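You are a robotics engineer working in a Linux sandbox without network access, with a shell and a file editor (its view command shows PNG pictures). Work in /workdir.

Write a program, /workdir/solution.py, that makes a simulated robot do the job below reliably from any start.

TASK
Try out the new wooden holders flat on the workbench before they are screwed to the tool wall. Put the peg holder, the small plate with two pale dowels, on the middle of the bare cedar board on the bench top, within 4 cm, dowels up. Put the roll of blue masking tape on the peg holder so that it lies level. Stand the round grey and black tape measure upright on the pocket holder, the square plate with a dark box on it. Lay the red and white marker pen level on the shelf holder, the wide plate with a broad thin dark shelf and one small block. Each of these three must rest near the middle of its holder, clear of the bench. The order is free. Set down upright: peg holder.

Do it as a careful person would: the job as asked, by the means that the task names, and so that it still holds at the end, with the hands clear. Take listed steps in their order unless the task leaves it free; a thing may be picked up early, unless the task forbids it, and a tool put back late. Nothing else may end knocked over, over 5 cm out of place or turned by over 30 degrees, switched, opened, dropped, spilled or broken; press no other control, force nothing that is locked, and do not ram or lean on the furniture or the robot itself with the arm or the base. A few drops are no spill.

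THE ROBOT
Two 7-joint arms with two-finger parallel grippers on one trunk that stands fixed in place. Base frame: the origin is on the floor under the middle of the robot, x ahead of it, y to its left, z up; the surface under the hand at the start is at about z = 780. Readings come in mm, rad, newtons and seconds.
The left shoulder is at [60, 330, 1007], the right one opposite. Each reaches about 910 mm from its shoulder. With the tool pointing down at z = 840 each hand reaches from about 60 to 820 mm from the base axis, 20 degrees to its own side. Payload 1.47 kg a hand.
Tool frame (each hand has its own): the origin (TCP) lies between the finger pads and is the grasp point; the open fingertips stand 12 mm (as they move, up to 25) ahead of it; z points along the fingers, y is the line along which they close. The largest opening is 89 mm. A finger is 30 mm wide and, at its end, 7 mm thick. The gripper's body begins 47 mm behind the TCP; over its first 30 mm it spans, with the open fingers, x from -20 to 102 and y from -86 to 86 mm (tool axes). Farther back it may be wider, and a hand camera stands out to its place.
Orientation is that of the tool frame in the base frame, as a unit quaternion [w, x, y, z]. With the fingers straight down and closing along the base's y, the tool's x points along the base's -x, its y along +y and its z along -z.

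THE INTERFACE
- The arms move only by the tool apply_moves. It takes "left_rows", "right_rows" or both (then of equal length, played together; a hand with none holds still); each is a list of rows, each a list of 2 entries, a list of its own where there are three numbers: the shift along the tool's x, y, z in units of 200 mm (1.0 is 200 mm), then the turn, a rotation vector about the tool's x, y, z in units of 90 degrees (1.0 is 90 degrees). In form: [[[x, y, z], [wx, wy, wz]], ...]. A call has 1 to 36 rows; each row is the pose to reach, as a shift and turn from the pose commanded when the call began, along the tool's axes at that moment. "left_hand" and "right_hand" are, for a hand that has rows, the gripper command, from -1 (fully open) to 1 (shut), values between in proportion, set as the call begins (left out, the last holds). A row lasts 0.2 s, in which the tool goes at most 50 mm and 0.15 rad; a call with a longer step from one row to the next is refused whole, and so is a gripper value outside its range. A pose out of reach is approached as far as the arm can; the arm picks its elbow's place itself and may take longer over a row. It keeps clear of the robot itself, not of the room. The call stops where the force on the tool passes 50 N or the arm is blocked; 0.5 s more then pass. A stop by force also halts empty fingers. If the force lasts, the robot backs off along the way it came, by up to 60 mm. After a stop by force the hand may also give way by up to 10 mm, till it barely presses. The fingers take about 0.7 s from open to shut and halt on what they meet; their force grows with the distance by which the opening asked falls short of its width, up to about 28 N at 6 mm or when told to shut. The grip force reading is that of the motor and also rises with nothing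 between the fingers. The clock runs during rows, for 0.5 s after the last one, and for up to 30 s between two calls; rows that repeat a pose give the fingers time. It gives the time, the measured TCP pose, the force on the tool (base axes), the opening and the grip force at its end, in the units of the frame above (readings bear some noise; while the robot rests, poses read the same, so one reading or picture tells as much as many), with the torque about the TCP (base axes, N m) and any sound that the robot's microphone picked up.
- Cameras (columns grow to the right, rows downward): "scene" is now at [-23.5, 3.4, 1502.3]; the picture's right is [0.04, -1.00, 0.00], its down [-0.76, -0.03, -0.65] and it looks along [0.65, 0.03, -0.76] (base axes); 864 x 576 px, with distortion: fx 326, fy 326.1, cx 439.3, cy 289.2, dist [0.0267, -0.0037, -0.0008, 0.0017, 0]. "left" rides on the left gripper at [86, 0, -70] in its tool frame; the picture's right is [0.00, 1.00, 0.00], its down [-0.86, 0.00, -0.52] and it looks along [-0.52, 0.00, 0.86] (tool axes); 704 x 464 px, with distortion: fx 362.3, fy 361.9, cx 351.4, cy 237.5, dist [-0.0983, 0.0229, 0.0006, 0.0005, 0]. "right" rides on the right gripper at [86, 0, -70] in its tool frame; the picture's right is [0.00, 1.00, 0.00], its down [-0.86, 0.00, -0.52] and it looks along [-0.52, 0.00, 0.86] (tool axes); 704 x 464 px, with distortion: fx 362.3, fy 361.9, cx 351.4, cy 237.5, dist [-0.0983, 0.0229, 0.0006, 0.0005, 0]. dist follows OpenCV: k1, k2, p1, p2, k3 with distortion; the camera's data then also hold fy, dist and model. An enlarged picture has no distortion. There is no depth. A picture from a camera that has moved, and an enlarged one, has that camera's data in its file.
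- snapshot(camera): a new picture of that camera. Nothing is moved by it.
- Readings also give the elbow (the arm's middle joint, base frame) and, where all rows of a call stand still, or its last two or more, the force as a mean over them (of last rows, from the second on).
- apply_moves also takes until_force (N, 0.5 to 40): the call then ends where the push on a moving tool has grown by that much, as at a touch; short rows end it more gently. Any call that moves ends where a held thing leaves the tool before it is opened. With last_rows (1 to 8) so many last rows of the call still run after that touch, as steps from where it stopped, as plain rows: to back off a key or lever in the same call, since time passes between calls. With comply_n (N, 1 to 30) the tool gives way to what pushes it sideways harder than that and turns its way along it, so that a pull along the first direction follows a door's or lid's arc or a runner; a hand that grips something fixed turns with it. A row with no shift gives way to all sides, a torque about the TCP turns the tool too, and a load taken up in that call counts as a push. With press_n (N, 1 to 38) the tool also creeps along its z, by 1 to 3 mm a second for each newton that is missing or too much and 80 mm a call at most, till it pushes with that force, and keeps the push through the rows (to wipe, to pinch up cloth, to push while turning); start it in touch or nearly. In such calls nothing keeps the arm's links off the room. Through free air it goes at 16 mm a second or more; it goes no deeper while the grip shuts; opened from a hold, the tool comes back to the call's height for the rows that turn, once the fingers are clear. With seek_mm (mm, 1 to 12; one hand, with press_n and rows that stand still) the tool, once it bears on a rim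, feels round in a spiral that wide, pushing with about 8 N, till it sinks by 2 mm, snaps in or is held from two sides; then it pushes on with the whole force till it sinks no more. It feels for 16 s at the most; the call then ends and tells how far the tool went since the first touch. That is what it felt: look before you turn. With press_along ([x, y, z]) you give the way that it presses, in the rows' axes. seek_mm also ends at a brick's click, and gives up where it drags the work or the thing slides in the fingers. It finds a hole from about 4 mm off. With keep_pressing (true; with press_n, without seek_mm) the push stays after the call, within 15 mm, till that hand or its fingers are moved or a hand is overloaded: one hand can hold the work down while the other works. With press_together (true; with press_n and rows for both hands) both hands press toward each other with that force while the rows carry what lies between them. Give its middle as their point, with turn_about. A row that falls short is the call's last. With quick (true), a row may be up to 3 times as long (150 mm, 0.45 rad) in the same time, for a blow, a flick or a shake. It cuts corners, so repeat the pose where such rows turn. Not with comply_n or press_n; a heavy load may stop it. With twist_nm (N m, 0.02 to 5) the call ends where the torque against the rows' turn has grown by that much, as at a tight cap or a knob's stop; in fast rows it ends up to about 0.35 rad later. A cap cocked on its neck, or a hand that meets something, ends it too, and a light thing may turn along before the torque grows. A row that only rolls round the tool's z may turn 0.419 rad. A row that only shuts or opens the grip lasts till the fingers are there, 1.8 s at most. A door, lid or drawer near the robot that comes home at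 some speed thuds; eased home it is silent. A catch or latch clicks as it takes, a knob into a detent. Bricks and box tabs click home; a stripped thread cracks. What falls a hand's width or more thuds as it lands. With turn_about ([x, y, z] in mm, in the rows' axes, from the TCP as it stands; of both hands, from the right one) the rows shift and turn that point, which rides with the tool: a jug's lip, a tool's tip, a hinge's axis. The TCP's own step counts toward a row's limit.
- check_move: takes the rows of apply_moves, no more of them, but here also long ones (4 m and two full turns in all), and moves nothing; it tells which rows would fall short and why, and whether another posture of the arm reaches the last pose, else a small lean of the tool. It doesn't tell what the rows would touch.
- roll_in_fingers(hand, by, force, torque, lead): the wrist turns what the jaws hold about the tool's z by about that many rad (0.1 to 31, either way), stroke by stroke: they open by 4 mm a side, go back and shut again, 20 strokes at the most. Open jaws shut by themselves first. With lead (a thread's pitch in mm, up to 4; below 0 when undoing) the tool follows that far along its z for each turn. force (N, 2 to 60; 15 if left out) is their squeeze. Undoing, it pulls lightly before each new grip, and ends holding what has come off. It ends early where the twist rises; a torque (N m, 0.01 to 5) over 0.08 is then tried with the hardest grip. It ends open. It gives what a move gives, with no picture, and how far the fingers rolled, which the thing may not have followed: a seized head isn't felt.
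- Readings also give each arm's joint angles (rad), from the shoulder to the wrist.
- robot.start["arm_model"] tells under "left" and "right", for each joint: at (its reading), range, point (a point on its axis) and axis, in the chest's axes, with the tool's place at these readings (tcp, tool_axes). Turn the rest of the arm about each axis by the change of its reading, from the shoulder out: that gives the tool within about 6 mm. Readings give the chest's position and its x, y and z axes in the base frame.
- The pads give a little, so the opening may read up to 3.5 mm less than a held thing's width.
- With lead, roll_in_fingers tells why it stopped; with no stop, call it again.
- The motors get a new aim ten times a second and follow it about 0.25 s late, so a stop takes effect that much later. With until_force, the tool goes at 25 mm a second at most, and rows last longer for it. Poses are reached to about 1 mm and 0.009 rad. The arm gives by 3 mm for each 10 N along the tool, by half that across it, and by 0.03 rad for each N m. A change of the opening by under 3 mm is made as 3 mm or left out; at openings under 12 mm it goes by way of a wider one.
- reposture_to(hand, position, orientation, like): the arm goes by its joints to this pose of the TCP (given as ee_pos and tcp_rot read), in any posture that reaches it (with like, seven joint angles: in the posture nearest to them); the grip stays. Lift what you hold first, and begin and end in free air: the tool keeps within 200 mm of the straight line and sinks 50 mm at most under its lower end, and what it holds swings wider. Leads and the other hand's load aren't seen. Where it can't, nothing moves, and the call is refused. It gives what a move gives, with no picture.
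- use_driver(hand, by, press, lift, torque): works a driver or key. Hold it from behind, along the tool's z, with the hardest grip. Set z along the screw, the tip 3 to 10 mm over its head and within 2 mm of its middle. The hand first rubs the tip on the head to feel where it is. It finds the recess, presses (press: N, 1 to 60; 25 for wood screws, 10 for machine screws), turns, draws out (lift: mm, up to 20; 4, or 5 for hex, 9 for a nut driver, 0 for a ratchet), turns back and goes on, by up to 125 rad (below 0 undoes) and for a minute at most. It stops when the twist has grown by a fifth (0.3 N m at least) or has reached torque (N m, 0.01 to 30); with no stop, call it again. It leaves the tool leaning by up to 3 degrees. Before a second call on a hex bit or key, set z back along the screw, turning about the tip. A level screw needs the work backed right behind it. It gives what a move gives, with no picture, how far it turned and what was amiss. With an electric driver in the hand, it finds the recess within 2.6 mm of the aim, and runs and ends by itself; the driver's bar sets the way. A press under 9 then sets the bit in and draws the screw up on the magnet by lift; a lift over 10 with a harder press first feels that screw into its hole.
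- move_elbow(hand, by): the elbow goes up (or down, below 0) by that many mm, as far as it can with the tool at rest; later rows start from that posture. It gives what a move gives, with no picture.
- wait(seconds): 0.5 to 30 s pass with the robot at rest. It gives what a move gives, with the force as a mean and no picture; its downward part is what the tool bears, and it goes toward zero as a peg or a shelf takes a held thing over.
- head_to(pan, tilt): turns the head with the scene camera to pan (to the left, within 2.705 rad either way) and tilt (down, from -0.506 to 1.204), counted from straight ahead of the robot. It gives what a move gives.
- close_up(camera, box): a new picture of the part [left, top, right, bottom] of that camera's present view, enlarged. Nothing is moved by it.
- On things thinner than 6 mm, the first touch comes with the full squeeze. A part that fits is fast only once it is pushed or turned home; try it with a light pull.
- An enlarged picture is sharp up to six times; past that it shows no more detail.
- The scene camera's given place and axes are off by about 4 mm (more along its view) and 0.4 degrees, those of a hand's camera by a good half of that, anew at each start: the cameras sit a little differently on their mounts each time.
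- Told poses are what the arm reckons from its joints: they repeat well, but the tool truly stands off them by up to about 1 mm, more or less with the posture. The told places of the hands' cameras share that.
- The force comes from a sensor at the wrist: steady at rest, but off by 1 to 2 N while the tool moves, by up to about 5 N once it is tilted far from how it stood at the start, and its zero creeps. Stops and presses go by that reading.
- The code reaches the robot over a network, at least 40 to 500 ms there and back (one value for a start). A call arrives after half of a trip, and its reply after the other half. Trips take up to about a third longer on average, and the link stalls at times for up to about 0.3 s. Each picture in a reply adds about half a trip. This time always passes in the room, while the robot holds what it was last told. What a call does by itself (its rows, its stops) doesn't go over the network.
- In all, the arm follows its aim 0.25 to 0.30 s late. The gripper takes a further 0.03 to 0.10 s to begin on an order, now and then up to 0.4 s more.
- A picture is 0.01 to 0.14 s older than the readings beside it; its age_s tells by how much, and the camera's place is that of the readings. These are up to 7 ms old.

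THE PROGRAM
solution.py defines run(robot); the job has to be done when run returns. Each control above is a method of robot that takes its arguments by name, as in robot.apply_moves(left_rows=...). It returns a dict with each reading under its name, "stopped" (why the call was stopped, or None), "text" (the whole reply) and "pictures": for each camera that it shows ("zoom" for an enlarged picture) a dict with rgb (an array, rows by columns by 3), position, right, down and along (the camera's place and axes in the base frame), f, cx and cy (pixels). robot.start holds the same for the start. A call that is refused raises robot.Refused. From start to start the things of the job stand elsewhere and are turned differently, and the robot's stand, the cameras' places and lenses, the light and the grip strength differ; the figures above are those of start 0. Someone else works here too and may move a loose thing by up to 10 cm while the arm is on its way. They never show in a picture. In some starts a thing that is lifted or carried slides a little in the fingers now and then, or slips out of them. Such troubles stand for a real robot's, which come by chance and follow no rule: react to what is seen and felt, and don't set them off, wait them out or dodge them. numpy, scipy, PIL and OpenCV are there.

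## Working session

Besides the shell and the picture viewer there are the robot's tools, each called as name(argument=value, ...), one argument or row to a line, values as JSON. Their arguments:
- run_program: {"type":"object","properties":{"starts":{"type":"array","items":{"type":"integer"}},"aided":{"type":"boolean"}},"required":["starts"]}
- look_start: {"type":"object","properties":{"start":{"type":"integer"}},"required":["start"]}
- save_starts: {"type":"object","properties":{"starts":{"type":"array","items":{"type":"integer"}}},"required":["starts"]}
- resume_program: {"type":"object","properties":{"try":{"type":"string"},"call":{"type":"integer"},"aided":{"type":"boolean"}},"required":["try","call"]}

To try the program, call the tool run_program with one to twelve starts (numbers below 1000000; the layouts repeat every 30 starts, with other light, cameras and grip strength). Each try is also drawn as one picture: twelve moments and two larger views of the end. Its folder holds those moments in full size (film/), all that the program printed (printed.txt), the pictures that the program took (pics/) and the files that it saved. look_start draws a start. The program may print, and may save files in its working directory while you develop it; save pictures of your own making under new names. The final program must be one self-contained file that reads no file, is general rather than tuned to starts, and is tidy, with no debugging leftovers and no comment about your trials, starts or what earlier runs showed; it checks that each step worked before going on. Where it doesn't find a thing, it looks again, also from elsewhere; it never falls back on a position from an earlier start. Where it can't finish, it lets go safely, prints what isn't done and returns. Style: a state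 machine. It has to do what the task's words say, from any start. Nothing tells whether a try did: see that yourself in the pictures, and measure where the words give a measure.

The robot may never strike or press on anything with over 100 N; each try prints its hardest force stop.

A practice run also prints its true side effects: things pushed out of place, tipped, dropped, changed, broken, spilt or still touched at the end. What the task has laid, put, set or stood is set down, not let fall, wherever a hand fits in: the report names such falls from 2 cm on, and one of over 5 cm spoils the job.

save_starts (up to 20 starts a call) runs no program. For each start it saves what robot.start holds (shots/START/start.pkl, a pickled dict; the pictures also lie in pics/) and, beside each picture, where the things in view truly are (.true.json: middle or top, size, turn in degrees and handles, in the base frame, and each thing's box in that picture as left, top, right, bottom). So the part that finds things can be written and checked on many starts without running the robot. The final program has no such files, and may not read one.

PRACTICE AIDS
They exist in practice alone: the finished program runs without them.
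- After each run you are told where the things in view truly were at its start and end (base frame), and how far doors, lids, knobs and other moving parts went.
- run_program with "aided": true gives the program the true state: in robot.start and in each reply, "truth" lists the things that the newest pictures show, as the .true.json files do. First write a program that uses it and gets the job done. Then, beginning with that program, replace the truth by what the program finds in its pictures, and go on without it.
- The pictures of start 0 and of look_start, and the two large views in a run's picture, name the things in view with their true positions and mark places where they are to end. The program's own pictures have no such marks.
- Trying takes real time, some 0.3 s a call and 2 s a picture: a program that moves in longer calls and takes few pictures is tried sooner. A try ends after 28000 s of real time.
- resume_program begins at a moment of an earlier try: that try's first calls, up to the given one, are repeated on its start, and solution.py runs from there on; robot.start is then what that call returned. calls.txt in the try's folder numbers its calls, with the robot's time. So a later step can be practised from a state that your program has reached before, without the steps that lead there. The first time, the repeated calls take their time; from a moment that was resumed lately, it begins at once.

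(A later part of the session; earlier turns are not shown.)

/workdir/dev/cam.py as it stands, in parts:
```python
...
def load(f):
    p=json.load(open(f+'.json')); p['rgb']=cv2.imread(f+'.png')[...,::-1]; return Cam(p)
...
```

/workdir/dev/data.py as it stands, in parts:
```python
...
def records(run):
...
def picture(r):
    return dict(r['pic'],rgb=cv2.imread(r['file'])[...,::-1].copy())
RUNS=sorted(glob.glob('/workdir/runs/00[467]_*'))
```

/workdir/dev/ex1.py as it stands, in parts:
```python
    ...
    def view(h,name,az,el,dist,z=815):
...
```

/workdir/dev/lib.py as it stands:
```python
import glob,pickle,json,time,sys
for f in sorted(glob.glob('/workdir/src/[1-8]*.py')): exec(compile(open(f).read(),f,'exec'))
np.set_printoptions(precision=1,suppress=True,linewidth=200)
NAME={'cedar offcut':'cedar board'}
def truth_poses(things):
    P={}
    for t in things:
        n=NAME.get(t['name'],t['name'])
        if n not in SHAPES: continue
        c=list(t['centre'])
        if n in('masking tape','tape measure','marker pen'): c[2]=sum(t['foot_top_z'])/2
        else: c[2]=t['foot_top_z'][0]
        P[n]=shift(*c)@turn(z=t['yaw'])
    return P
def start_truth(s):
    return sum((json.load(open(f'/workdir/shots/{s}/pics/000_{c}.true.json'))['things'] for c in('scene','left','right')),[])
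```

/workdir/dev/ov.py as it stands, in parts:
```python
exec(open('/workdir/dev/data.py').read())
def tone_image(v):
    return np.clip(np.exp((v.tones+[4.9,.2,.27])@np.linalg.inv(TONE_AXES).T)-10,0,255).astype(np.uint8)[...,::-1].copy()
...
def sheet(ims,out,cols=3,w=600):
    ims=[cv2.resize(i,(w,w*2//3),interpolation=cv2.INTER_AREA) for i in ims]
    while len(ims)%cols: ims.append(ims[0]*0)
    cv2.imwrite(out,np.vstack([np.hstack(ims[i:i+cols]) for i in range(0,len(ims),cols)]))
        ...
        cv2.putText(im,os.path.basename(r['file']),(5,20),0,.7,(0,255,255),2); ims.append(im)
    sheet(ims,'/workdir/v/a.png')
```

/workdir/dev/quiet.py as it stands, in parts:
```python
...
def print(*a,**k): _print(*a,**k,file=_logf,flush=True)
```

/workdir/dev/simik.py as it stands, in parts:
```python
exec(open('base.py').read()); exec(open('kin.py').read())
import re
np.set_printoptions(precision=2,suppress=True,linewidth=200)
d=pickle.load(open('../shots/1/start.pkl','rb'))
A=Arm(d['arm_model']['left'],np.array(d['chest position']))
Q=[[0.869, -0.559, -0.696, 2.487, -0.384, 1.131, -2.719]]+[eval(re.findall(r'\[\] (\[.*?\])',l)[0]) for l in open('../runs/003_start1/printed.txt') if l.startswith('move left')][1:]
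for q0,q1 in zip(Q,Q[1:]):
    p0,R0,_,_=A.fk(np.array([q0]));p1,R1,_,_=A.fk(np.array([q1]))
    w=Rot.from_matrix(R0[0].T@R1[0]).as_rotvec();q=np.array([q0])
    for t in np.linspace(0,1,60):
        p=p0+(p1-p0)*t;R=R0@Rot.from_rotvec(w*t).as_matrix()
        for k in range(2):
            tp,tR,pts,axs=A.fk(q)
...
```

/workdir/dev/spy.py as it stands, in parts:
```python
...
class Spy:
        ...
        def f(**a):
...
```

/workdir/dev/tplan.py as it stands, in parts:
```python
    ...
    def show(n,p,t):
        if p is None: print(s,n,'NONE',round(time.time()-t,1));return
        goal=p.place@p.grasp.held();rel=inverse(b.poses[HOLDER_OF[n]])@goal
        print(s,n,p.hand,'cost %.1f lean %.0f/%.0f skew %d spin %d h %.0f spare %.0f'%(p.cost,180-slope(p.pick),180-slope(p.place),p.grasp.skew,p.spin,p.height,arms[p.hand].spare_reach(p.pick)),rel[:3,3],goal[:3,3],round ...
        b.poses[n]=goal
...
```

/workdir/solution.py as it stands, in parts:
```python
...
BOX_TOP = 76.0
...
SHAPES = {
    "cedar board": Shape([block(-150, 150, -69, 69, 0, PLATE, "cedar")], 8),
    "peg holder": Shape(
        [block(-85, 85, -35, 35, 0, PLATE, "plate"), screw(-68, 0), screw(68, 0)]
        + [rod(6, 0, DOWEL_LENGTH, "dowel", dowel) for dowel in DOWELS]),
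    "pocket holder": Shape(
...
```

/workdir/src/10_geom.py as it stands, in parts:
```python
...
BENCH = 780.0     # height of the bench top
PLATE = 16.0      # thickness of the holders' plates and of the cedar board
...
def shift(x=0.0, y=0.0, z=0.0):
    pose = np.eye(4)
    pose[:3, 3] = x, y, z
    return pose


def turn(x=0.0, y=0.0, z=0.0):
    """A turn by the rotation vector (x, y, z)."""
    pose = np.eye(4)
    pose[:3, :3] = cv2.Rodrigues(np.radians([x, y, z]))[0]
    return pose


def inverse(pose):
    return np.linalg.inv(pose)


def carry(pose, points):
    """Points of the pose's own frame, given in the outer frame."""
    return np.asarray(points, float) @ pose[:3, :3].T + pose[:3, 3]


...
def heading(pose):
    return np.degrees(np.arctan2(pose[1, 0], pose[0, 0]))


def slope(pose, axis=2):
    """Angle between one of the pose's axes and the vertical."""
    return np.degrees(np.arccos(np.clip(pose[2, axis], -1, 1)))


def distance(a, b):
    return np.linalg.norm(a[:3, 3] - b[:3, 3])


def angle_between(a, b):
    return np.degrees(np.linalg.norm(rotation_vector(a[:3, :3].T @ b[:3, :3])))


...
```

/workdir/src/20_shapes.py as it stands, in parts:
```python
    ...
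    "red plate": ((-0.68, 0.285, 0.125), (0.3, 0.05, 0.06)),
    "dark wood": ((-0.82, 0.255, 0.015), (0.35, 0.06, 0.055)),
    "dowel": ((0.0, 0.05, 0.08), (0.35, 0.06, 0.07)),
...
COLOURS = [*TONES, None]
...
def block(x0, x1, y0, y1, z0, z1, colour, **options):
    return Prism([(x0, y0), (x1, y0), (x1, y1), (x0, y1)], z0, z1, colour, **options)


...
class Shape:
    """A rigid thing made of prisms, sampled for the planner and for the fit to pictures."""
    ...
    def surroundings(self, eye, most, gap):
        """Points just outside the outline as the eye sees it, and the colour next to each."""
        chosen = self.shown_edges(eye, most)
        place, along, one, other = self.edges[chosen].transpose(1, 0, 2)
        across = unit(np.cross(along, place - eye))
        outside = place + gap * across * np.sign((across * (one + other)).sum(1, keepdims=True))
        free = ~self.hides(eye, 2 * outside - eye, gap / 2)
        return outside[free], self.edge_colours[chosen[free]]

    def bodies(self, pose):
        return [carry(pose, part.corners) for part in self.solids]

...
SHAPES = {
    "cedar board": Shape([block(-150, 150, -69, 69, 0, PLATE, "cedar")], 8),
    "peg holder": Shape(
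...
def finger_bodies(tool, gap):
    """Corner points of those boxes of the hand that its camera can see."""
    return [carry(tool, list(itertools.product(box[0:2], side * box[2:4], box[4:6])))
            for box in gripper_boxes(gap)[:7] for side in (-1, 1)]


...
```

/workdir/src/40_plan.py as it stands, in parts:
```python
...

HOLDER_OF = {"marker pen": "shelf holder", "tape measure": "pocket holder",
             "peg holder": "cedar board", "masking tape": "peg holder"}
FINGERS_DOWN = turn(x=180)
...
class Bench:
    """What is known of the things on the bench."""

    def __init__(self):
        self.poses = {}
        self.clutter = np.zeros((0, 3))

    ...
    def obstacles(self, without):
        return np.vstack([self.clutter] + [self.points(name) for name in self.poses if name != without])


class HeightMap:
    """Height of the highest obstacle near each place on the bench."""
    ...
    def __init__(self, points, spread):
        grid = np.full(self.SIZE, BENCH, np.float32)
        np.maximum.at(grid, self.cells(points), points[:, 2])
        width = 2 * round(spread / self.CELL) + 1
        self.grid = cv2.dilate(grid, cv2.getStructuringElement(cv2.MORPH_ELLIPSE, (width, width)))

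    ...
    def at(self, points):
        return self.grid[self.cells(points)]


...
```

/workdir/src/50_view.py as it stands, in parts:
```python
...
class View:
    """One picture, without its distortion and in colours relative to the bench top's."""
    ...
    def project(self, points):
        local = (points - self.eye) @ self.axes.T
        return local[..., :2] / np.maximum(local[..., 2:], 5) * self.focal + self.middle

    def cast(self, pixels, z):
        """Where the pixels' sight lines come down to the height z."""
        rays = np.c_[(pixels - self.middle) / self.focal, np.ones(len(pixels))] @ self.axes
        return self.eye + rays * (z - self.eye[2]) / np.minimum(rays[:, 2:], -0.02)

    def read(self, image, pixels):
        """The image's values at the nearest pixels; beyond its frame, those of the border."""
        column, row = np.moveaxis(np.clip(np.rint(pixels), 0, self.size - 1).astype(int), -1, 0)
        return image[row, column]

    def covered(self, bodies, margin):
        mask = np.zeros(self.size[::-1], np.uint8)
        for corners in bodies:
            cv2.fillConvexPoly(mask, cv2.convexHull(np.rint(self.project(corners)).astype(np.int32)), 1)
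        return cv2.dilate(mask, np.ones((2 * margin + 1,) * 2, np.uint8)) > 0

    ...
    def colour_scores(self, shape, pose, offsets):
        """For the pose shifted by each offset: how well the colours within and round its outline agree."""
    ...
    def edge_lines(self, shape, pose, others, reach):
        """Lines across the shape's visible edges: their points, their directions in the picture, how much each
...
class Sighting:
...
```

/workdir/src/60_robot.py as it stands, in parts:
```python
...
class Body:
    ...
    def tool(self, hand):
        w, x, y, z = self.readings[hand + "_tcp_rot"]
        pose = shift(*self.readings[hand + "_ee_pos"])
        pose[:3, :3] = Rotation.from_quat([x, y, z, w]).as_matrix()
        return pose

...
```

```bash
cd /workdir; cat > src/55_find.py <<'E'


# ---------------------------------------------------------------------------
# Finding things in pictures
# ---------------------------------------------------------------------------

# The order of the search, and the colour that gives each thing away.
MAIN_COLOUR = {"cedar board": "cedar", "pocket holder": "dark wood", "shelf holder": "dark wood",
               "peg holder": "plate", "masking tape": "blue", "tape measure": "black", "marker pen": "red"}
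FALLEN_ATTITUDES = {"tape measure": [turn(x=90), turn(y=90), turn(y=135), turn(y=180)],
                    "peg holder": [turn(x=way) for way in (-108, -90, 90, 118)],
                    "masking tape": [turn(x=90)]}
SUPPORTS = BENCH + np.array([0, PLATE, 2 * PLATE, BOX_TOP])
LEAST_SCORE = 0.2
ON_A_SURFACE = np.array([15, 15, 0, 0, 0, 8.0])
ANYHOW = np.array([10, 10, 8, 10, 10, 8.0])
IN_THE_FINGERS = np.array([10, 3, 10, 1.5, 8, 3.0])


def grid(reach, step):
    marks = np.arange(-reach, reach + step / 2, step)
    return np.array([(x, y, 0.0) for x in marks for y in marks])


def turned_about(pose, point, rotation):
    return shift(*point) @ rotation @ shift(*-point) @ pose


def standing(name, attitude, x, y, floor):
    """The pose in which the thing, turned to this attitude, stands with its middle over (x, y)."""
    shape = SHAPES[name]
    middle = carry(attitude, shape.centre)
    return shift(x - middle[0], y - middle[1], floor - carry(attitude, shape.points)[:, 2].min()) @ attitude


def likeliest(view, name, poses, offsets, count):
    """Of all the poses shifted by all the offsets, a few unlike ones whose colours agree best with the picture."""
    ranked = []
    for pose in poses:
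        scores = view.colour_scores(SHAPES[name], pose, offsets)
        ranked.append((scores.max(), shift(*offsets[scores.argmax()]) @ pose))
    chosen = []
    for _, pose in sorted(ranked, key=lambda each: -each[0]):
        if len(chosen) < count and all(distance(pose, other) > 20 or angle_between(pose, other) > 25
                                       for other in chosen):
            chosen.append(pose)
    return chosen


def colour_seeds(view, name):
    """Places on the bench round which the thing's main colour shows."""
    rows, columns = np.nonzero((view.likeness[..., COLOURS.index(MAIN_COLOUR[name])] > 0.6) & view.open)
    places = view.cast(np.c_[columns, rows], BENCH + 25)
    areas = (np.linalg.norm(places - view.eye, axis=1) / view.focal[0]) ** 2
    density, xs, ys = np.histogram2d(*places[:, :2].T, (np.arange(220, 1000, 10), np.arange(-750, 750, 10)),
                                     weights=areas)
    density = cv2.GaussianBlur(density, (0, 0), 2)
    seeds = []
    while len(seeds) < 14 and density.max() > 5:
        i, j = np.unravel_index(density.argmax(), density.shape)
        seeds.append((xs[i] + 5, ys[j] + 5))
        density[max(0, i - 7):i + 8, max(0, j - 7):j + 8] = 0
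    return seeds


def on_supports(view, name, pose, others):
    """The pose, moved along the sight line to each height at which something would bear the thing."""
    if name not in HOLDER_OF:
        return [pose]
    shape = SHAPES[name]
    heights = HeightMap(Bench(others).obstacles(name), 0)
    ray = carry(pose, shape.centre) - view.eye
    foot = carry(pose, shape.points)[:, 2].min()
    poses = []
    for support in SUPPORTS:
        moved = shift(*(ray * (support - foot) / min(ray[2], -1))) @ pose
        points = carry(moved, shape.points)
        under = heights.at(points[points[:, 2] < support + 6])
        if np.mean(np.abs(under - support) < 3) > 0.15:
            poses.append(moved)
    return poses or [pose]


def best_fit(view, name, poses, others, fallen):
    """The best sighting from these rough poses; a fallen thing may also lie aslant."""
    sightings = []
    for rough in poses:
        for pose in on_supports(view, name, rough, others):
            middle = carry(pose, SHAPES[name].centre)
            turns = [turned_about(pose, middle, turn(z=by)) for by in (0, -4, 4)]
            pose, = likeliest(view, name, turns, grid(9, 3), 1)
            sightings.append(view.fit(name, pose, others, ON_A_SURFACE))
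    best = max(sightings, key=lambda each: each.score, default=Sighting(np.eye(4)))
    if fallen and sightings:
        middle = carry(best.pose, SHAPES[name].centre)
        tilts = [turned_about(best.pose, middle, turn(*by)) for by in grid(14, 14)]
        aslant = max((view.fit(name, pose, others, ANYHOW) for pose in tilts), key=lambda each: each.score)
        if aslant.score > 1.15 * best.score and angle_between(aslant.pose, best.pose) > 4:
            return aslant
    return best


def find_near(view, name, pose, others, fallen=False, reach=16):
    """Looks for the thing within reach of where it is thought to be."""
    poses = [pose, pose @ turn(z=180)] if name == "peg holder" else [pose]
    poses = [likeliest(view, name, [each], grid(reach, max(4, reach / 12)), 1)[0] for each in poses]
    return best_fit(view, name, poses, others, fallen)


def find_anywhere(view, name, others, fallen=False):
    attitudes = [np.eye(4)] + (FALLEN_ATTITUDES.get(name, []) if fallen else [])
    seeds = colour_seeds(view, name)
    rough = []
    for attitude in attitudes:
        poses = [standing(name, turn(z=way) @ attitude, x, y, BENCH) for x, y in seeds for way in range(0, 360, 15)]
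        rough += likeliest(view, name, poses, grid(64, 8), 5)
    best = best_fit(view, name, rough, others, False)
    return find_near(view, name, best.pose, others, fallen) if rough else best


def find_in_hand(view, name, tool, held):
    """Looks for the thing that the fingers hold: it may have slid and swung between the pads."""
    pads = carry(tool, [0, 0, 15])
    swings = [turned_about(tool @ held, pads, turn(*(tool[:3, 1] * by))) for by in range(-32, 33, 4)]
    slides = grid(16, 2)[:, [0, 2, 1]] @ tool[:3, :3].T
    slides = np.vstack([slides, slides - [0, 0, 24]])
    poses = [tool @ held] + likeliest(view, name, swings, slides, 3)
    return max((view.fit(name, pose, {}, IN_THE_FINGERS, tool[:3, :3]) for pose in poses), key=lambda each: each.score)
E
python3 - <<'E'
p='/workdir/src/40_plan.py'; s=open(p).read()
s=s.replace('''    def __init__(self):
        self.poses = {}
''','''    def __init__(self, poses=()):
        self.poses = dict(poses)
''')
open(p,'w').write(s)
E
cat > dev/tsurvey.py <<'E'
exec(open('/workdir/dev/ov.py').read())
np.set_printoptions(precision=2)
SYM={'cedar board':180,'tape measure':180,'masking tape':1}
def err(n,T,p):
    d=inverse(T)@p; y=heading(d); s=SYM.get(n,360); return np.linalg.norm(d[:2,3]),d[2,3],abs((y+s/2)%s-s/2)
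for run in RUNS:
    Z=[r for r in records(run) if r['cam']=='zoom']
    for r in (Z[int(sys.argv[1])],):
        t=time.time(); v=View(picture(r),{}); found={}; out=''
        for n in MAIN_COLOUR:
            g=find_anywhere(v,n,found); found[n]=g.pose; e=err(n,r['poses'][n],g.pose)
            out+=' %s %.0f/%.0f/%.0f s%.2f%s'%(n[:3],*e,g.score,' !!!' if e[0]>16 or e[2]>6 or abs(e[1])>4 else '')
        print(run[-11:],out,'%.0fs'%(time.time()-t),flush=True)
E
(python3 dev/tsurvey.py 0 > v/s0.txt 2>&1 &  python3 dev/tsurvey.py -1 > v/s1.txt 2>&1; wait); cat v/s0.txt v/s1.txt
```

```text
/004_start0  ced 12/-0/0 s0.49 poc 1/-0/1 s0.57 she 8/-0/1 s0.57 peg 6/0/0 s0.61 mas 3/-0/0 s0.83 tap 417/0/65 s0.32 !!! mar 4/-0/0 s0.68 12s
/006_start1  ced 4/0/0 s0.52 poc 5/-0/0 s0.66 she 1/-0/0 s0.60 peg 2/0/1 s0.61 mas 3/-0/0 s0.84 tap 4/0/1 s0.58 mar 4/-0/0 s0.79 13s
/006_start2  ced 9/0/3 s0.38 poc 1/0/0 s0.67 she 7/-0/0 s0.65 peg 6/0/0 s0.60 mas 5/-0/0 s0.84 tap 3/0/2 s0.62 mar 4/-0/0 s0.70 13s
/006_start3  ced 4/-0/0 s0.53 poc 1/-0/0 s0.61 she 6/-0/0 s0.58 peg 5/0/1 s0.62 mas 3/-0/0 s0.84 tap 2/0/0 s0.62 mar 7/-0/0 s0.67 12s
/006_start4  ced 10/-0/0 s0.51 poc 8/-0/0 s0.61 she 9/-0/0 s0.57 peg 8/0/0 s0.52 mas 9/-0/0 s0.82 tap 9/0/1 s0.67 mar 13/-0/0 s0.78 12s
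/006_start5  ced 7/0/0 s0.51 poc 5/-0/0 s0.61 she 10/-0/0 s0.61 peg 8/0/0 s0.60 mas 7/-0/0 s0.85 tap 635/0/20 s0.31 !!! mar 9/-0/1 s0.76 12s
/006_start6  ced 4/-0/0 s0.50 poc 6/-0/0 s0.58 she 2/-0/1 s0.61 peg 3/0/0 s0.62 mas 4/-0/0 s0.84 tap 4/0/1 s0.68 mar 2/-0/0 s0.70 13s
007_start10  ced 10/0/1 s0.56 poc 10/0/1 s0.72 she 12/0/1 s0.68 peg 6/0/0 s0.66 mas 8/-0/0 s0.84 tap 8/0/1 s0.63 mar 16/-0/1 s0.70 13s
007_start11  ced 4/-0/0 s0.62 poc 6/-0/0 s0.58 she 3/-0/1 s0.52 peg 1/0/0 s0.59 mas 2/-0/0 s0.84 tap 4/0/0 s0.59 mar 3/-0/0 s0.76 13s
007_start12  ced 7/-0/0 s0.46 poc 5/-0/0 s0.58 she 8/-0/0 s0.58 peg 6/0/0 s0.62 mas 5/-0/0 s0.84 tap 5/0/0 s0.62 mar 8/-0/1 s0.63 12s
007_start13  ced 7/-0/0 s0.52 poc 6/-0/0 s0.57 she 8/-0/0 s0.60 peg 7/0/0 s0.65 mas 6/-0/0 s0.83 tap 7/0/1 s0.60 mar 8/-0/1 s0.63 12s
007_start14  ced 5/-0/0 s0.63 poc 5/-0/1 s0.63 she 3/-0/0 s0.61 peg 3/0/0 s0.59 mas 4/-0/0 s0.83 tap 5/0/5 s0.57 mar 4/-0/0 s0.65 12s
007_start15  ced 9/-0/1 s0.51 poc 9/-0/1 s0.56 she 9/-0/0 s0.67 peg 8/0/0 s0.57 mas 8/-0/0 s0.84 tap 9/0/1 s0.61 mar 12/-0/0 s0.70 12s
007_start16  ced 1/-0/1 s0.52 poc 4/-0/0 s0.58 she 2/-0/0 s0.52 peg 0/0/0 s0.54 mas 1/-0/0 s0.84 tap 1/0/0 s0.63 mar 1/-0/1 s0.83 13s
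007_start17  ced 1/-0/0 s0.53 poc 2/-0/0 s0.54 she 6/-0/0 s0.47 peg 3/0/0 s0.57 mas 1/-0/0 s0.84 tap 1/0/0 s0.60 mar 5/-0/1 s0.75 13s
/007_start4  ced 11/-0/0 s0.52 poc 8/-0/0 s0.63 she 9/-0/0 s0.57 peg 8/0/0 s0.52 mas 9/-0/0 s0.83 tap 9/0/1 s0.66 mar 13/-0/0 s0.78 13s
/007_start7  ced 3/-0/0 s0.51 poc 2/-0/0 s0.53 she 5/-0/1 s0.60 peg 3/0/0 s0.55 mas 3/-0/0 s0.83 tap 3/0/2 s0.62 mar 3/-0/0 s0.80 12s
/007_start8  ced 5/-0/0 s0.49 poc 6/-0/1 s0.51 she 2/-0/0 s0.52 peg 2/0/0 s0.63 mas 2/-0/0 s0.82 tap 5/0/2 s0.61 mar 5/-0/0 s0.60 12s
/007_start9  ced 4/0/1 s0.62 poc 3/-0/1 s0.59 she 10/0/0 s0.64 peg 7/0/1 s0.62 mas 5/-0/0 s0.85 tap 3/0/2 s0.67 mar 10/-0/0 s0.82 13s
/004_start0  ced 7/-0/2 s0.25 poc 2/-0/1 s0.33 she 8/-0/1 s0.56 peg 70/0/3 s0.24 !!! mas 4/-0/0 s0.69 tap 2/-0/2 s0.56 mar 1022/-16/64 s0.09 !!! 13s
/006_start1  ced 4/0/0 s0.34 poc 5/-0/0 s0.47 she 1/-0/0 s0.53 peg 324/0/125 s0.24 !!! mas 12/-16/0 s0.78 !!! tap 5/0/1 s0.58 mar 2/-0/1 s0.71 13s
/006_start2  ced 3/0/0 s0.34 poc 2/0/0 s0.48 she 7/-0/0 s0.52 peg 418/0/16 s0.25 !!! mas 15/-16/0 s0.72 !!! tap 2/0/2 s0.68 mar 7/-0/1 s0.79 13s
/006_start3  ced 4/-0/0 s0.34 poc 1/0/0 s0.44 she 6/-0/0 s0.49 peg 337/-16/127 s0.26 !!! mas 11/-16/0 s0.71 !!! tap 2/0/0 s0.74 mar 8/-0/0 s0.52 13s
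/006_start4  ced 10/-0/0 s0.25 poc 7/-0/0 s0.39 she 9/-0/0 s0.55 peg 136/0/90 s0.21 !!! mas 8/-16/0 s0.74 !!! tap 7/-0/1 s0.60 mar 10/1/1 s0.61 13s
/006_start5  ced 7/0/1 s0.36 poc 6/0/0 s0.43 she 10/-0/0 s0.56 peg 365/0/121 s0.24 !!! mas 23/-16/0 s0.78 !!! tap 6/0/1 s0.57 mar 10/0/0 s0.62 12s
/006_start6  ced 4/-0/0 s0.27 poc 5/-0/0 s0.41 she 2/-0/1 s0.60 peg 522/-16/106 s0.23 !!! mas 12/-16/0 s0.73 !!! tap 74/-76/43 s0.43 !!! mar 2/-0/2 s0.44 13s
007_start10  ced 11/0/0 s0.36 poc 10/0/0 s0.53 she 12/0/1 s0.65 peg 296/-16/54 s0.28 !!! mas 27/-16/0 s0.73 !!! tap 10/0/1 s0.66 mar 28/-16/2 s0.76 !!! 13s
007_start11  ced 4/-0/0 s0.37 poc 6/-0/0 s0.44 she 2/-0/1 s0.44 peg 73/0/1 s0.25 !!! mas 4/-0/0 s0.69 tap 6/-0/2 s0.58 mar 3/-0/1 s0.68 13s
007_start12  ced 7/-0/1 s0.36 poc 5/-0/1 s0.33 she 8/-0/0 s0.49 peg 76/0/0 s0.24 !!! mas 12/-16/0 s0.72 !!! tap 4/0/0 s0.60 mar 6/-0/1 s0.70 13s
007_start13  ced 7/-0/0 s0.39 poc 7/-0/0 s0.39 she 8/-0/0 s0.60 peg 71/0/47 s0.27 !!! mas 21/-16/0 s0.72 !!! tap 5/0/9 s0.53 !!! mar 1000/-16/167 s0.10 !!! 12s
007_start14  ced 5/-0/0 s0.36 poc 6/-0/0 s0.57 she 3/-0/0 s0.51 peg 63/0/2 s0.26 !!! mas 4/-0/0 s0.71 tap 424/18/50 s0.31 !!! mar 4/1/0 s0.59 13s
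007_start15  ced 9/0/0 s0.34 poc 9/-0/1 s0.43 she 9/-0/0 s0.55 peg 77/-16/179 s0.26 !!! mas 23/-16/0 s0.76 !!! tap 9/0/1 s0.61 mar 8/-0/1 s0.61 12s
007_start16  ced 0/-0/1 s0.36 poc 4/-0/0 s0.40 she 2/-0/0 s0.50 peg 66/-16/37 s0.21 !!! mas 14/-16/0 s0.73 !!! tap 57/-60/8 s0.54 !!! mar 3/-0/1 s0.63 13s
007_start17  ced 1/-0/0 s0.35 poc 2/-0/0 s0.39 she 6/-0/0 s0.41 peg 259/-16/72 s0.22 !!! mas 11/-16/0 s0.72 !!! tap 3/-0/0 s0.59 mar 7/-0/1 s0.49 12s
/007_start4  ced 11/-0/0 s0.27 poc 7/-0/0 s0.39 she 9/-0/0 s0.51 peg 136/0/90 s0.21 !!! mas 8/-16/0 s0.75 !!! tap 7/-0/2 s0.60 mar 10/-0/0 s0.37 13s
/007_start7  ced 3/-0/0 s0.36 poc 2/-0/0 s0.40 she 5/-0/1 s0.59 peg 69/-16/0 s0.28 !!! mas 16/-16/0 s0.73 !!! tap 2/-0/1 s0.61 mar 1066/-16/102 s0.21 !!! 13s
/007_start8  ced 4/-0/0 s0.32 poc 5/-0/1 s0.39 she 2/-0/0 s0.41 peg 82/0/0 s0.23 !!! mas 12/-16/0 s0.72 !!! tap 8/-0/2 s0.56 mar 3/-0/1 s0.85 13s
/007_start9  ced 4/0/1 s0.36 poc 3/-0/1 s0.39 she 9/0/0 s0.65 peg 61/0/1 s0.26 !!! mas 21/-16/0 s0.73 !!! tap 2/0/1 s0.60 mar 935/-16/114 s0.15 !!! 13s
```

```bash
cd /workdir; python3 - <<'E'
p='/workdir/src/20_shapes.py'; s=open(p).read()
s=s.replace('''Shape([block(-150, 150, -69, 69, 0, PLATE, "cedar")], 8),''','''Shape(
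        [block(-150, 150, -69, 55, 0, PLATE, "cedar"), block(-150, 150, 55, 69, 0, PLATE, "pale wood")], 8),''')
s=s.replace('"dowel"','"pale wood"')
open(p,'w').write(s)
p='/workdir/src/55_find.py'; s=open(p).read()
a=s.index('    seeds = colour_seeds(view, name)'); b=s.index('def find_in_hand')
s=s[:a]+'''    rough = []
    for (x, y), attitude in itertools.product(colour_seeds(view, name, others), attitudes):
        poses = [standing(name, turn(z=way) @ attitude, x, y, BENCH) for way in range(0, 360, 15)]
        rough += likeliest(view, name, poses, grid(64, 8), 2)
    best = best_fit(view, name, rough, others, False)
    return find_near(view, name, best.pose, others, fallen) if rough else best


'''+s[b:]
s=s.replace('''def colour_seeds(view, name):
    """Places on the bench round which the thing's main colour shows."""''','''def colour_seeds(view, name, others):
    """Places on the bench round which the thing's main colour shows, and not on another thing of that colour."""
    alike = [body for other, pose in others.items() if MAIN_COLOUR[other] == MAIN_COLOUR[name]
             for body in SHAPES[other].bodies(pose)]
    shows = (view.likeness[..., COLOURS.index(MAIN_COLOUR[name])] > 0.6) & view.open & ~view.covered(alike, 3)''')
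s=s.replace('''np.nonzero((view.likeness[..., COLOURS.index(MAIN_COLOUR[name])] > 0.6) & view.open)''','np.nonzero(shows)')
s=s.replace("reach=16","reach=20").replace("len(seeds) < 14","len(seeds) < 24")
open(p,'w').write(s)
s=open('/workdir/dev/data.py').read()
s=s.replace("    return out\n","""    import re
    ph={};n=None
    if os.path.exists(run+'/log.txt'):
      for l in open(run+'/log.txt'):
        m=re.match(r'(\\w+ \\w+) (left|right) cost',l)
        if m: n=m.group(1)
        m=re.match(r'  \\[(\\d+)\\] (\\w+) t=',l)
        if m: ph.setdefault(int(m.group(1)),(n,m.group(2)))
    for r in out: r['target'],r['phase']=ph.get(r['call'],(None,None))
    return out
""",1)
open('/workdir/dev/data.py','w').write(s)
E
cat > dev/tnear.py <<'E'
exec(open('/workdir/dev/ov.py').read())
from collections import defaultdict
np.set_printoptions(precision=2); rng=np.random.default_rng(0)
S=defaultdict(list); bad=[]; half=int(sys.argv[1])
SYM={'cedar board':180,'tape measure':180,'masking tape':1}
for run in RUNS[1:][half::2]:
    for r in records(run):
        if not r['hand'] or r['phase'] in(None,'lost'): continue
        n=r['target']; P=dict(r['poses']); ph=r['phase']
        own=finger_bodies(r['tool'],r['gap'])
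        hold=ph in('lifted','over','low')
        if hold and r['gap']<5: continue
        v=View(picture(r),P,own); jobs=[]
        if hold:
            g=find_in_hand(v,n,r['tool'],inverse(r['tool'])@shift(z=rng.uniform(0,25))@P[n])
            d=r['tool'][:3,:3].T@(carry(g.pose,SHAPES[n].centre)-r['truth'][n]['centre'])
            tl=slope(g.pose) if n!='marker pen' else abs(90-slope(g.pose,0))
            et=tl-r['truth'][n]['tilt'] if (n!='marker pen' or r['truth'][n]['tilt']<8) else tl
            S['held',n].append((*d,et,g.score,g.in_view,0))
            if np.linalg.norm(d)>7 or abs(et)>5 or g.score<.15: bad.append((r['file'][14:],'held',n,d,round(et),round(g.score,2)))
            if ph!='lifted' and np.linalg.norm(P[n][:2,3]-P[HOLDER_OF[n]][:2,3])<70:
                v=View(picture(r),P,own+SHAPES[n].bodies(g.pose)); jobs=[HOLDER_OF[n]]; del P[n]
        else: jobs=[n]
        for m in jobs:
            others={k:p for k,p in P.items() if k!=m}; T=P[m]
            prior=shift(*rng.uniform(-10,10,2))@T@turn(z=rng.uniform(-3,3))
            g=find_near(v,m,prior,others)
            d=r['tool'][:3,:3].T@(g.pose[:3,3]-T[:3,3]); y=heading(inverse(T)@g.pose); s=SYM.get(m,360); y=(y+s/2)%s-s/2
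            a=rng.uniform(0,6.28); f=find_near(v,m,shift(*rng.uniform(50,100)*np.array([np.cos(a),np.sin(a)]))@T,others)
            fs=f.score if distance(f.pose,T)>15 else 0
            S[ph,m].append((*d,y,g.score,g.in_view,fs))
            if np.linalg.norm(d)>8 or abs(y)>5 or g.score<.2 or fs>.25: bad.append((r['file'][14:],ph,m,d,round(y),round(g.score,2),round(fs,2)))
pickle.dump((dict(S),bad),open(f'/workdir/v/near{half}.pkl','wb'))
E
cat > dev/tnear_show.py <<'E'
import pickle,numpy as np
np.set_printoptions(precision=2,suppress=True,linewidth=200)
(S,b),(S2,b2)=[pickle.load(open(f'/workdir/v/near{h}.pkl','rb')) for h in(0,1)]
for k in sorted(set(S)|set(S2),key=lambda k:k[::-1]):
    A=np.array(S.get(k,[])+S2.get(k,[])); print('%-6s %-14s'%k,len(A),'med',np.median(A[:,:4],0).round(1),'p90',np.percentile(np.abs(A[:,:4]),90,axis=0).round(1),'score',np.percentile(A[:,4],[0,10,50]),'view %.2f'%np.median(A[:,5]),'false',np.percentile(A[:,6],[50,100]))
print(len(b+b2)); 
import sys
for x in (b+b2)[:int(sys.argv[1])]: print(*x)
E
time (OMP_NUM_THREADS=1 python3 dev/tnear.py 0 & OMP_NUM_THREADS=1 python3 dev/tnear.py 1; wait); python3 dev/tnear_show.py 0
```

```text
low    cedar board    18 med [ 0.9 -2.7 -0.   0.7] p90 [10.7  6.5  0.   2.3] score [0.19 0.27 0.38] view 0.77 false [0.11 0.36]
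over   cedar board    18 med [ 0.9 -2.   0.   0.2] p90 [14.1  5.4  0.   1.5] score [0.18 0.29 0.38] view 0.73 false [0.11 0.32]
back   marker pen     24 med [-1.9  0.3  0.6 -0.1] p90 [ 5.3  4.3 15.9  1. ] score [0.25 0.35 0.49] view 1.00 false [0.   0.19]
entry  marker pen     30 med [ 0.1  0.3  0.3 -0.4] p90 [4.1 5.  1.2 0.9] score [0.53 0.59 0.66] view 1.00 false [0.   0.24]
held   marker pen     73 med [-1.   0.2  4.   2.6] p90 [14.6  3.9 33.3 18.1] score [0.12 0.21 0.41] view 0.65 false [0. 0.]
hover  marker pen     30 med [ 0.3  0.4  0.3 -0.5] p90 [4.5 5.  1.4 1.1] score [0.47 0.52 0.58] view 1.00 false [0.   0.23]
near   marker pen     30 med [ 0.8  0.7  0.3 -0.2] p90 [3.9 4.8 1.1 1. ] score [0.37 0.45 0.51] view 1.00 false [0.   0.12]
pick   marker pen     21 med [ 2.1  0.3  0.3 -0.2] p90 [5.1 5.  1.3 0.9] score [0.27 0.29 0.39] view 0.94 false [0.   0.16]
back   masking tape   18 med [-0.6 -1.   0.2 -0.1] p90 [4.4 3.9 1.6 0.4] score [0.45 0.58 0.7 ] view 0.95 false [0.03 0.14]
entry  masking tape   21 med [-0.9 -0.5  0.5 -0.1] p90 [3.7 3.3 1.4 0.4] score [0.55 0.71 0.84] view 1.00 false [0.03 0.11]
held   masking tape   55 med [-1.4 -0.4  3.3  0.2] p90 [4.1 3.2 5.  0.9] score [0.2  0.69 0.78] view 0.76 false [0. 0.]
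hover  masking tape   21 med [-0.5 -0.9  0.4 -0. ] p90 [3.9 3.3 1.3 0.4] score [0.38 0.55 0.65] view 1.00 false [0.02 0.12]
near   masking tape   21 med [-0.5 -1.3  0.5 -0. ] p90 [3.6 3.6 1.2 0.5] score [0.23 0.36 0.46] view 0.90 false [0.04 0.13]
pick   masking tape   13 med [-0.3 -2.1  0.1 -0. ] p90 [3.7 3.6 1.2 0.4] score [0.17 0.22 0.35] view 0.85 false [0.05 0.12]
back   peg holder     18 med [-0.8 -0.4  0.   0.1] p90 [17.1  6.6  4.8 55.7] score [0.19 0.26 0.45] view 1.00 false [0.21 0.27]
entry  peg holder     18 med [-0.4  0.6  0.   0.2] p90 [4.5 3.  0.  0.7] score [0.27 0.3  0.44] view 1.00 false [0.14 0.28]
held   peg holder     54 med [-2.1 -0.8  3.8  1.4] p90 [ 6.1  3.9 11.8 12.7] score [0.21 0.27 0.41] view 0.85 false [0. 0.]
hover  peg holder     18 med [-0.5  0.5  0.   0.2] p90 [4.3 3.  0.  0.7] score [0.25 0.29 0.42] view 1.00 false [0.14 0.24]
low    peg holder     18 med [  5.7 -13.8  11.8   0.4] p90 [ 49.6  36.6  33.9 179.1] score [0.07 0.12 0.18] view 0.51 false [0.08 0.24]
near   peg holder     18 med [-0.5  0.4 -0.   0.2] p90 [3.8 2.7 0.  1.3] score [0.19 0.19 0.33] view 1.00 false [0.1  0.24]
over   peg holder     18 med [ 3.9 -2.   0.4 -0. ] p90 [ 18.5  22.9  14.5 179.2] score [0.18 0.2  0.31] view 0.62 false [0.16 0.25]
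pick   peg holder     12 med [-0.1  0.5 -0.  -0.1] p90 [3.6 4.  0.  0.7] score [0.12 0.18 0.28] view 0.94 false [0.11 0.29]
low    pocket holder  18 med [ 0.6  0.4 -0.   0.1] p90 [4.6 2.2 0.  0.8] score [0.25 0.35 0.47] view 0.82 false [0.07 0.25]
over   pocket holder  18 med [0.6 0.6 0.  0.1] p90 [4.4 2.4 0.  0.8] score [0.34 0.37 0.53] view 0.83 false [0.05 0.2 ]
low    shelf holder   17 med [ 0.7 -3.   0.3  0.1] p90 [4.6 9.6 0.7 1.9] score [0.04 0.12 0.22] view 0.48 false [0.03 0.2 ]
over   shelf holder   17 med [ 0.3 -1.5  0.3  0.1] p90 [4.7 5.9 0.8 0.7] score [0.09 0.26 0.43] view 0.60 false [0.05 0.24]
back   tape measure   18 med [ 1.1  0.1 -0.   0.6] p90 [16.2 11.4 35.   2.4] score [0.22 0.48 0.6 ] view 1.00 false [0.02 0.26]
entry  tape measure   20 med [-0.4 -0.1 -0.   0.2] p90 [4.9 3.4 0.  1.1] score [0.38 0.42 0.51] view 1.00 false [0.05 0.25]
held   tape measure   54 med [-1.2 -0.5  3.3  1.6] p90 [10.2  2.6 19.2 22.7] score [0.03 0.29 0.51] view 0.37 false [0. 0.]
hover  tape measure   20 med [-0.4  0.3  0.   0.2] p90 [4.3 3.4 0.  1.1] score [0.38 0.43 0.5 ] view 1.00 false [0.02 0.23]
near   tape measure   20 med [-1.3  0.6  0.   0.3] p90 [4.8 2.8 0.  2.8] score [0.22 0.3  0.42] view 1.00 false [0.01 0.22]
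pick   tape measure   14 med [-2.1 -0.2 -0.   0.3] p90 [6.5 4.  0.  4.1] score [0.2  0.31 0.41] view 0.76 false [0.03 0.25]
179
real	2m7.520s
user	4m4.833s
sys	0m1.214s
```

```bash
cd /workdir; cat > dev/show.py <<'E'
exec(open('/workdir/dev/ov.py').read())
# usage: show.py run:target:phase[:name] ...   green = truth, red/yellow = fit (edge strength)
ims=[]
for a in sys.argv[1:]:
    run,n,ph,*m=a.split(':'); run=glob.glob('/workdir/runs/'+run)[0]
    n,=[k for k in SHAPES if k.startswith(n)]; m=[k for k in SHAPES if k.startswith(m[0])][0] if m else n
    r=[r for r in records(run) if r['target']==n and r['phase']==ph][-1]; P=dict(r['poses']); own=finger_bodies(r['tool'],r['gap'])
    v=View(picture(r),P,own); hold=ph in('lifted','over','low')
    if hold:
        g=find_in_hand(v,n,r['tool'],inverse(r['tool'])@P[n]); others={}
        if m!=n: v=View(picture(r),P,own+SHAPES[n].bodies(g.pose)); del P[n]
    if not hold or m!=n:
        others={k:p for k,p in P.items() if k!=m}; g=find_near(v,m,P[m],others)
    im=tone_image(v); im[~v.open]=im[~v.open]*.7+np.uint8([30,0,0])
    pts,ac,st,_=v.edge_lines(SHAPES[m],g.pose,others,3)
    for u,s in zip(v.project(pts),st[:,2:5].max(1)): cv2.circle(im,(int(u[0]*8),int(u[1]*8)),11,(0,int(255*min(1,s/.7)),int(255*min(1,2-2*min(1,s/.7)))),-1,cv2.LINE_AA,3)
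    cv2.putText(im,'%s c%.2f e%.2f v%.2f d%.0f'%(a,g.colour,g.edges,g.in_view,distance(g.pose,r['poses'][m])),(5,20),0,.65,(0,255,255),2); ims.append(im)
sheet(ims,'/workdir/v/a.png',3,640)
E
python3 dev/show.py 006_start1:peg:hover 006_start3:peg:near 007_start8:peg:pick 006_start1:mask:over:peg 006_start3:mask:low:peg 007_start9:mask:over:peg 006_start1:tape:over 007_start14:tape:over 007_start9:mark:low:shelf
```

```text
(no output)
```

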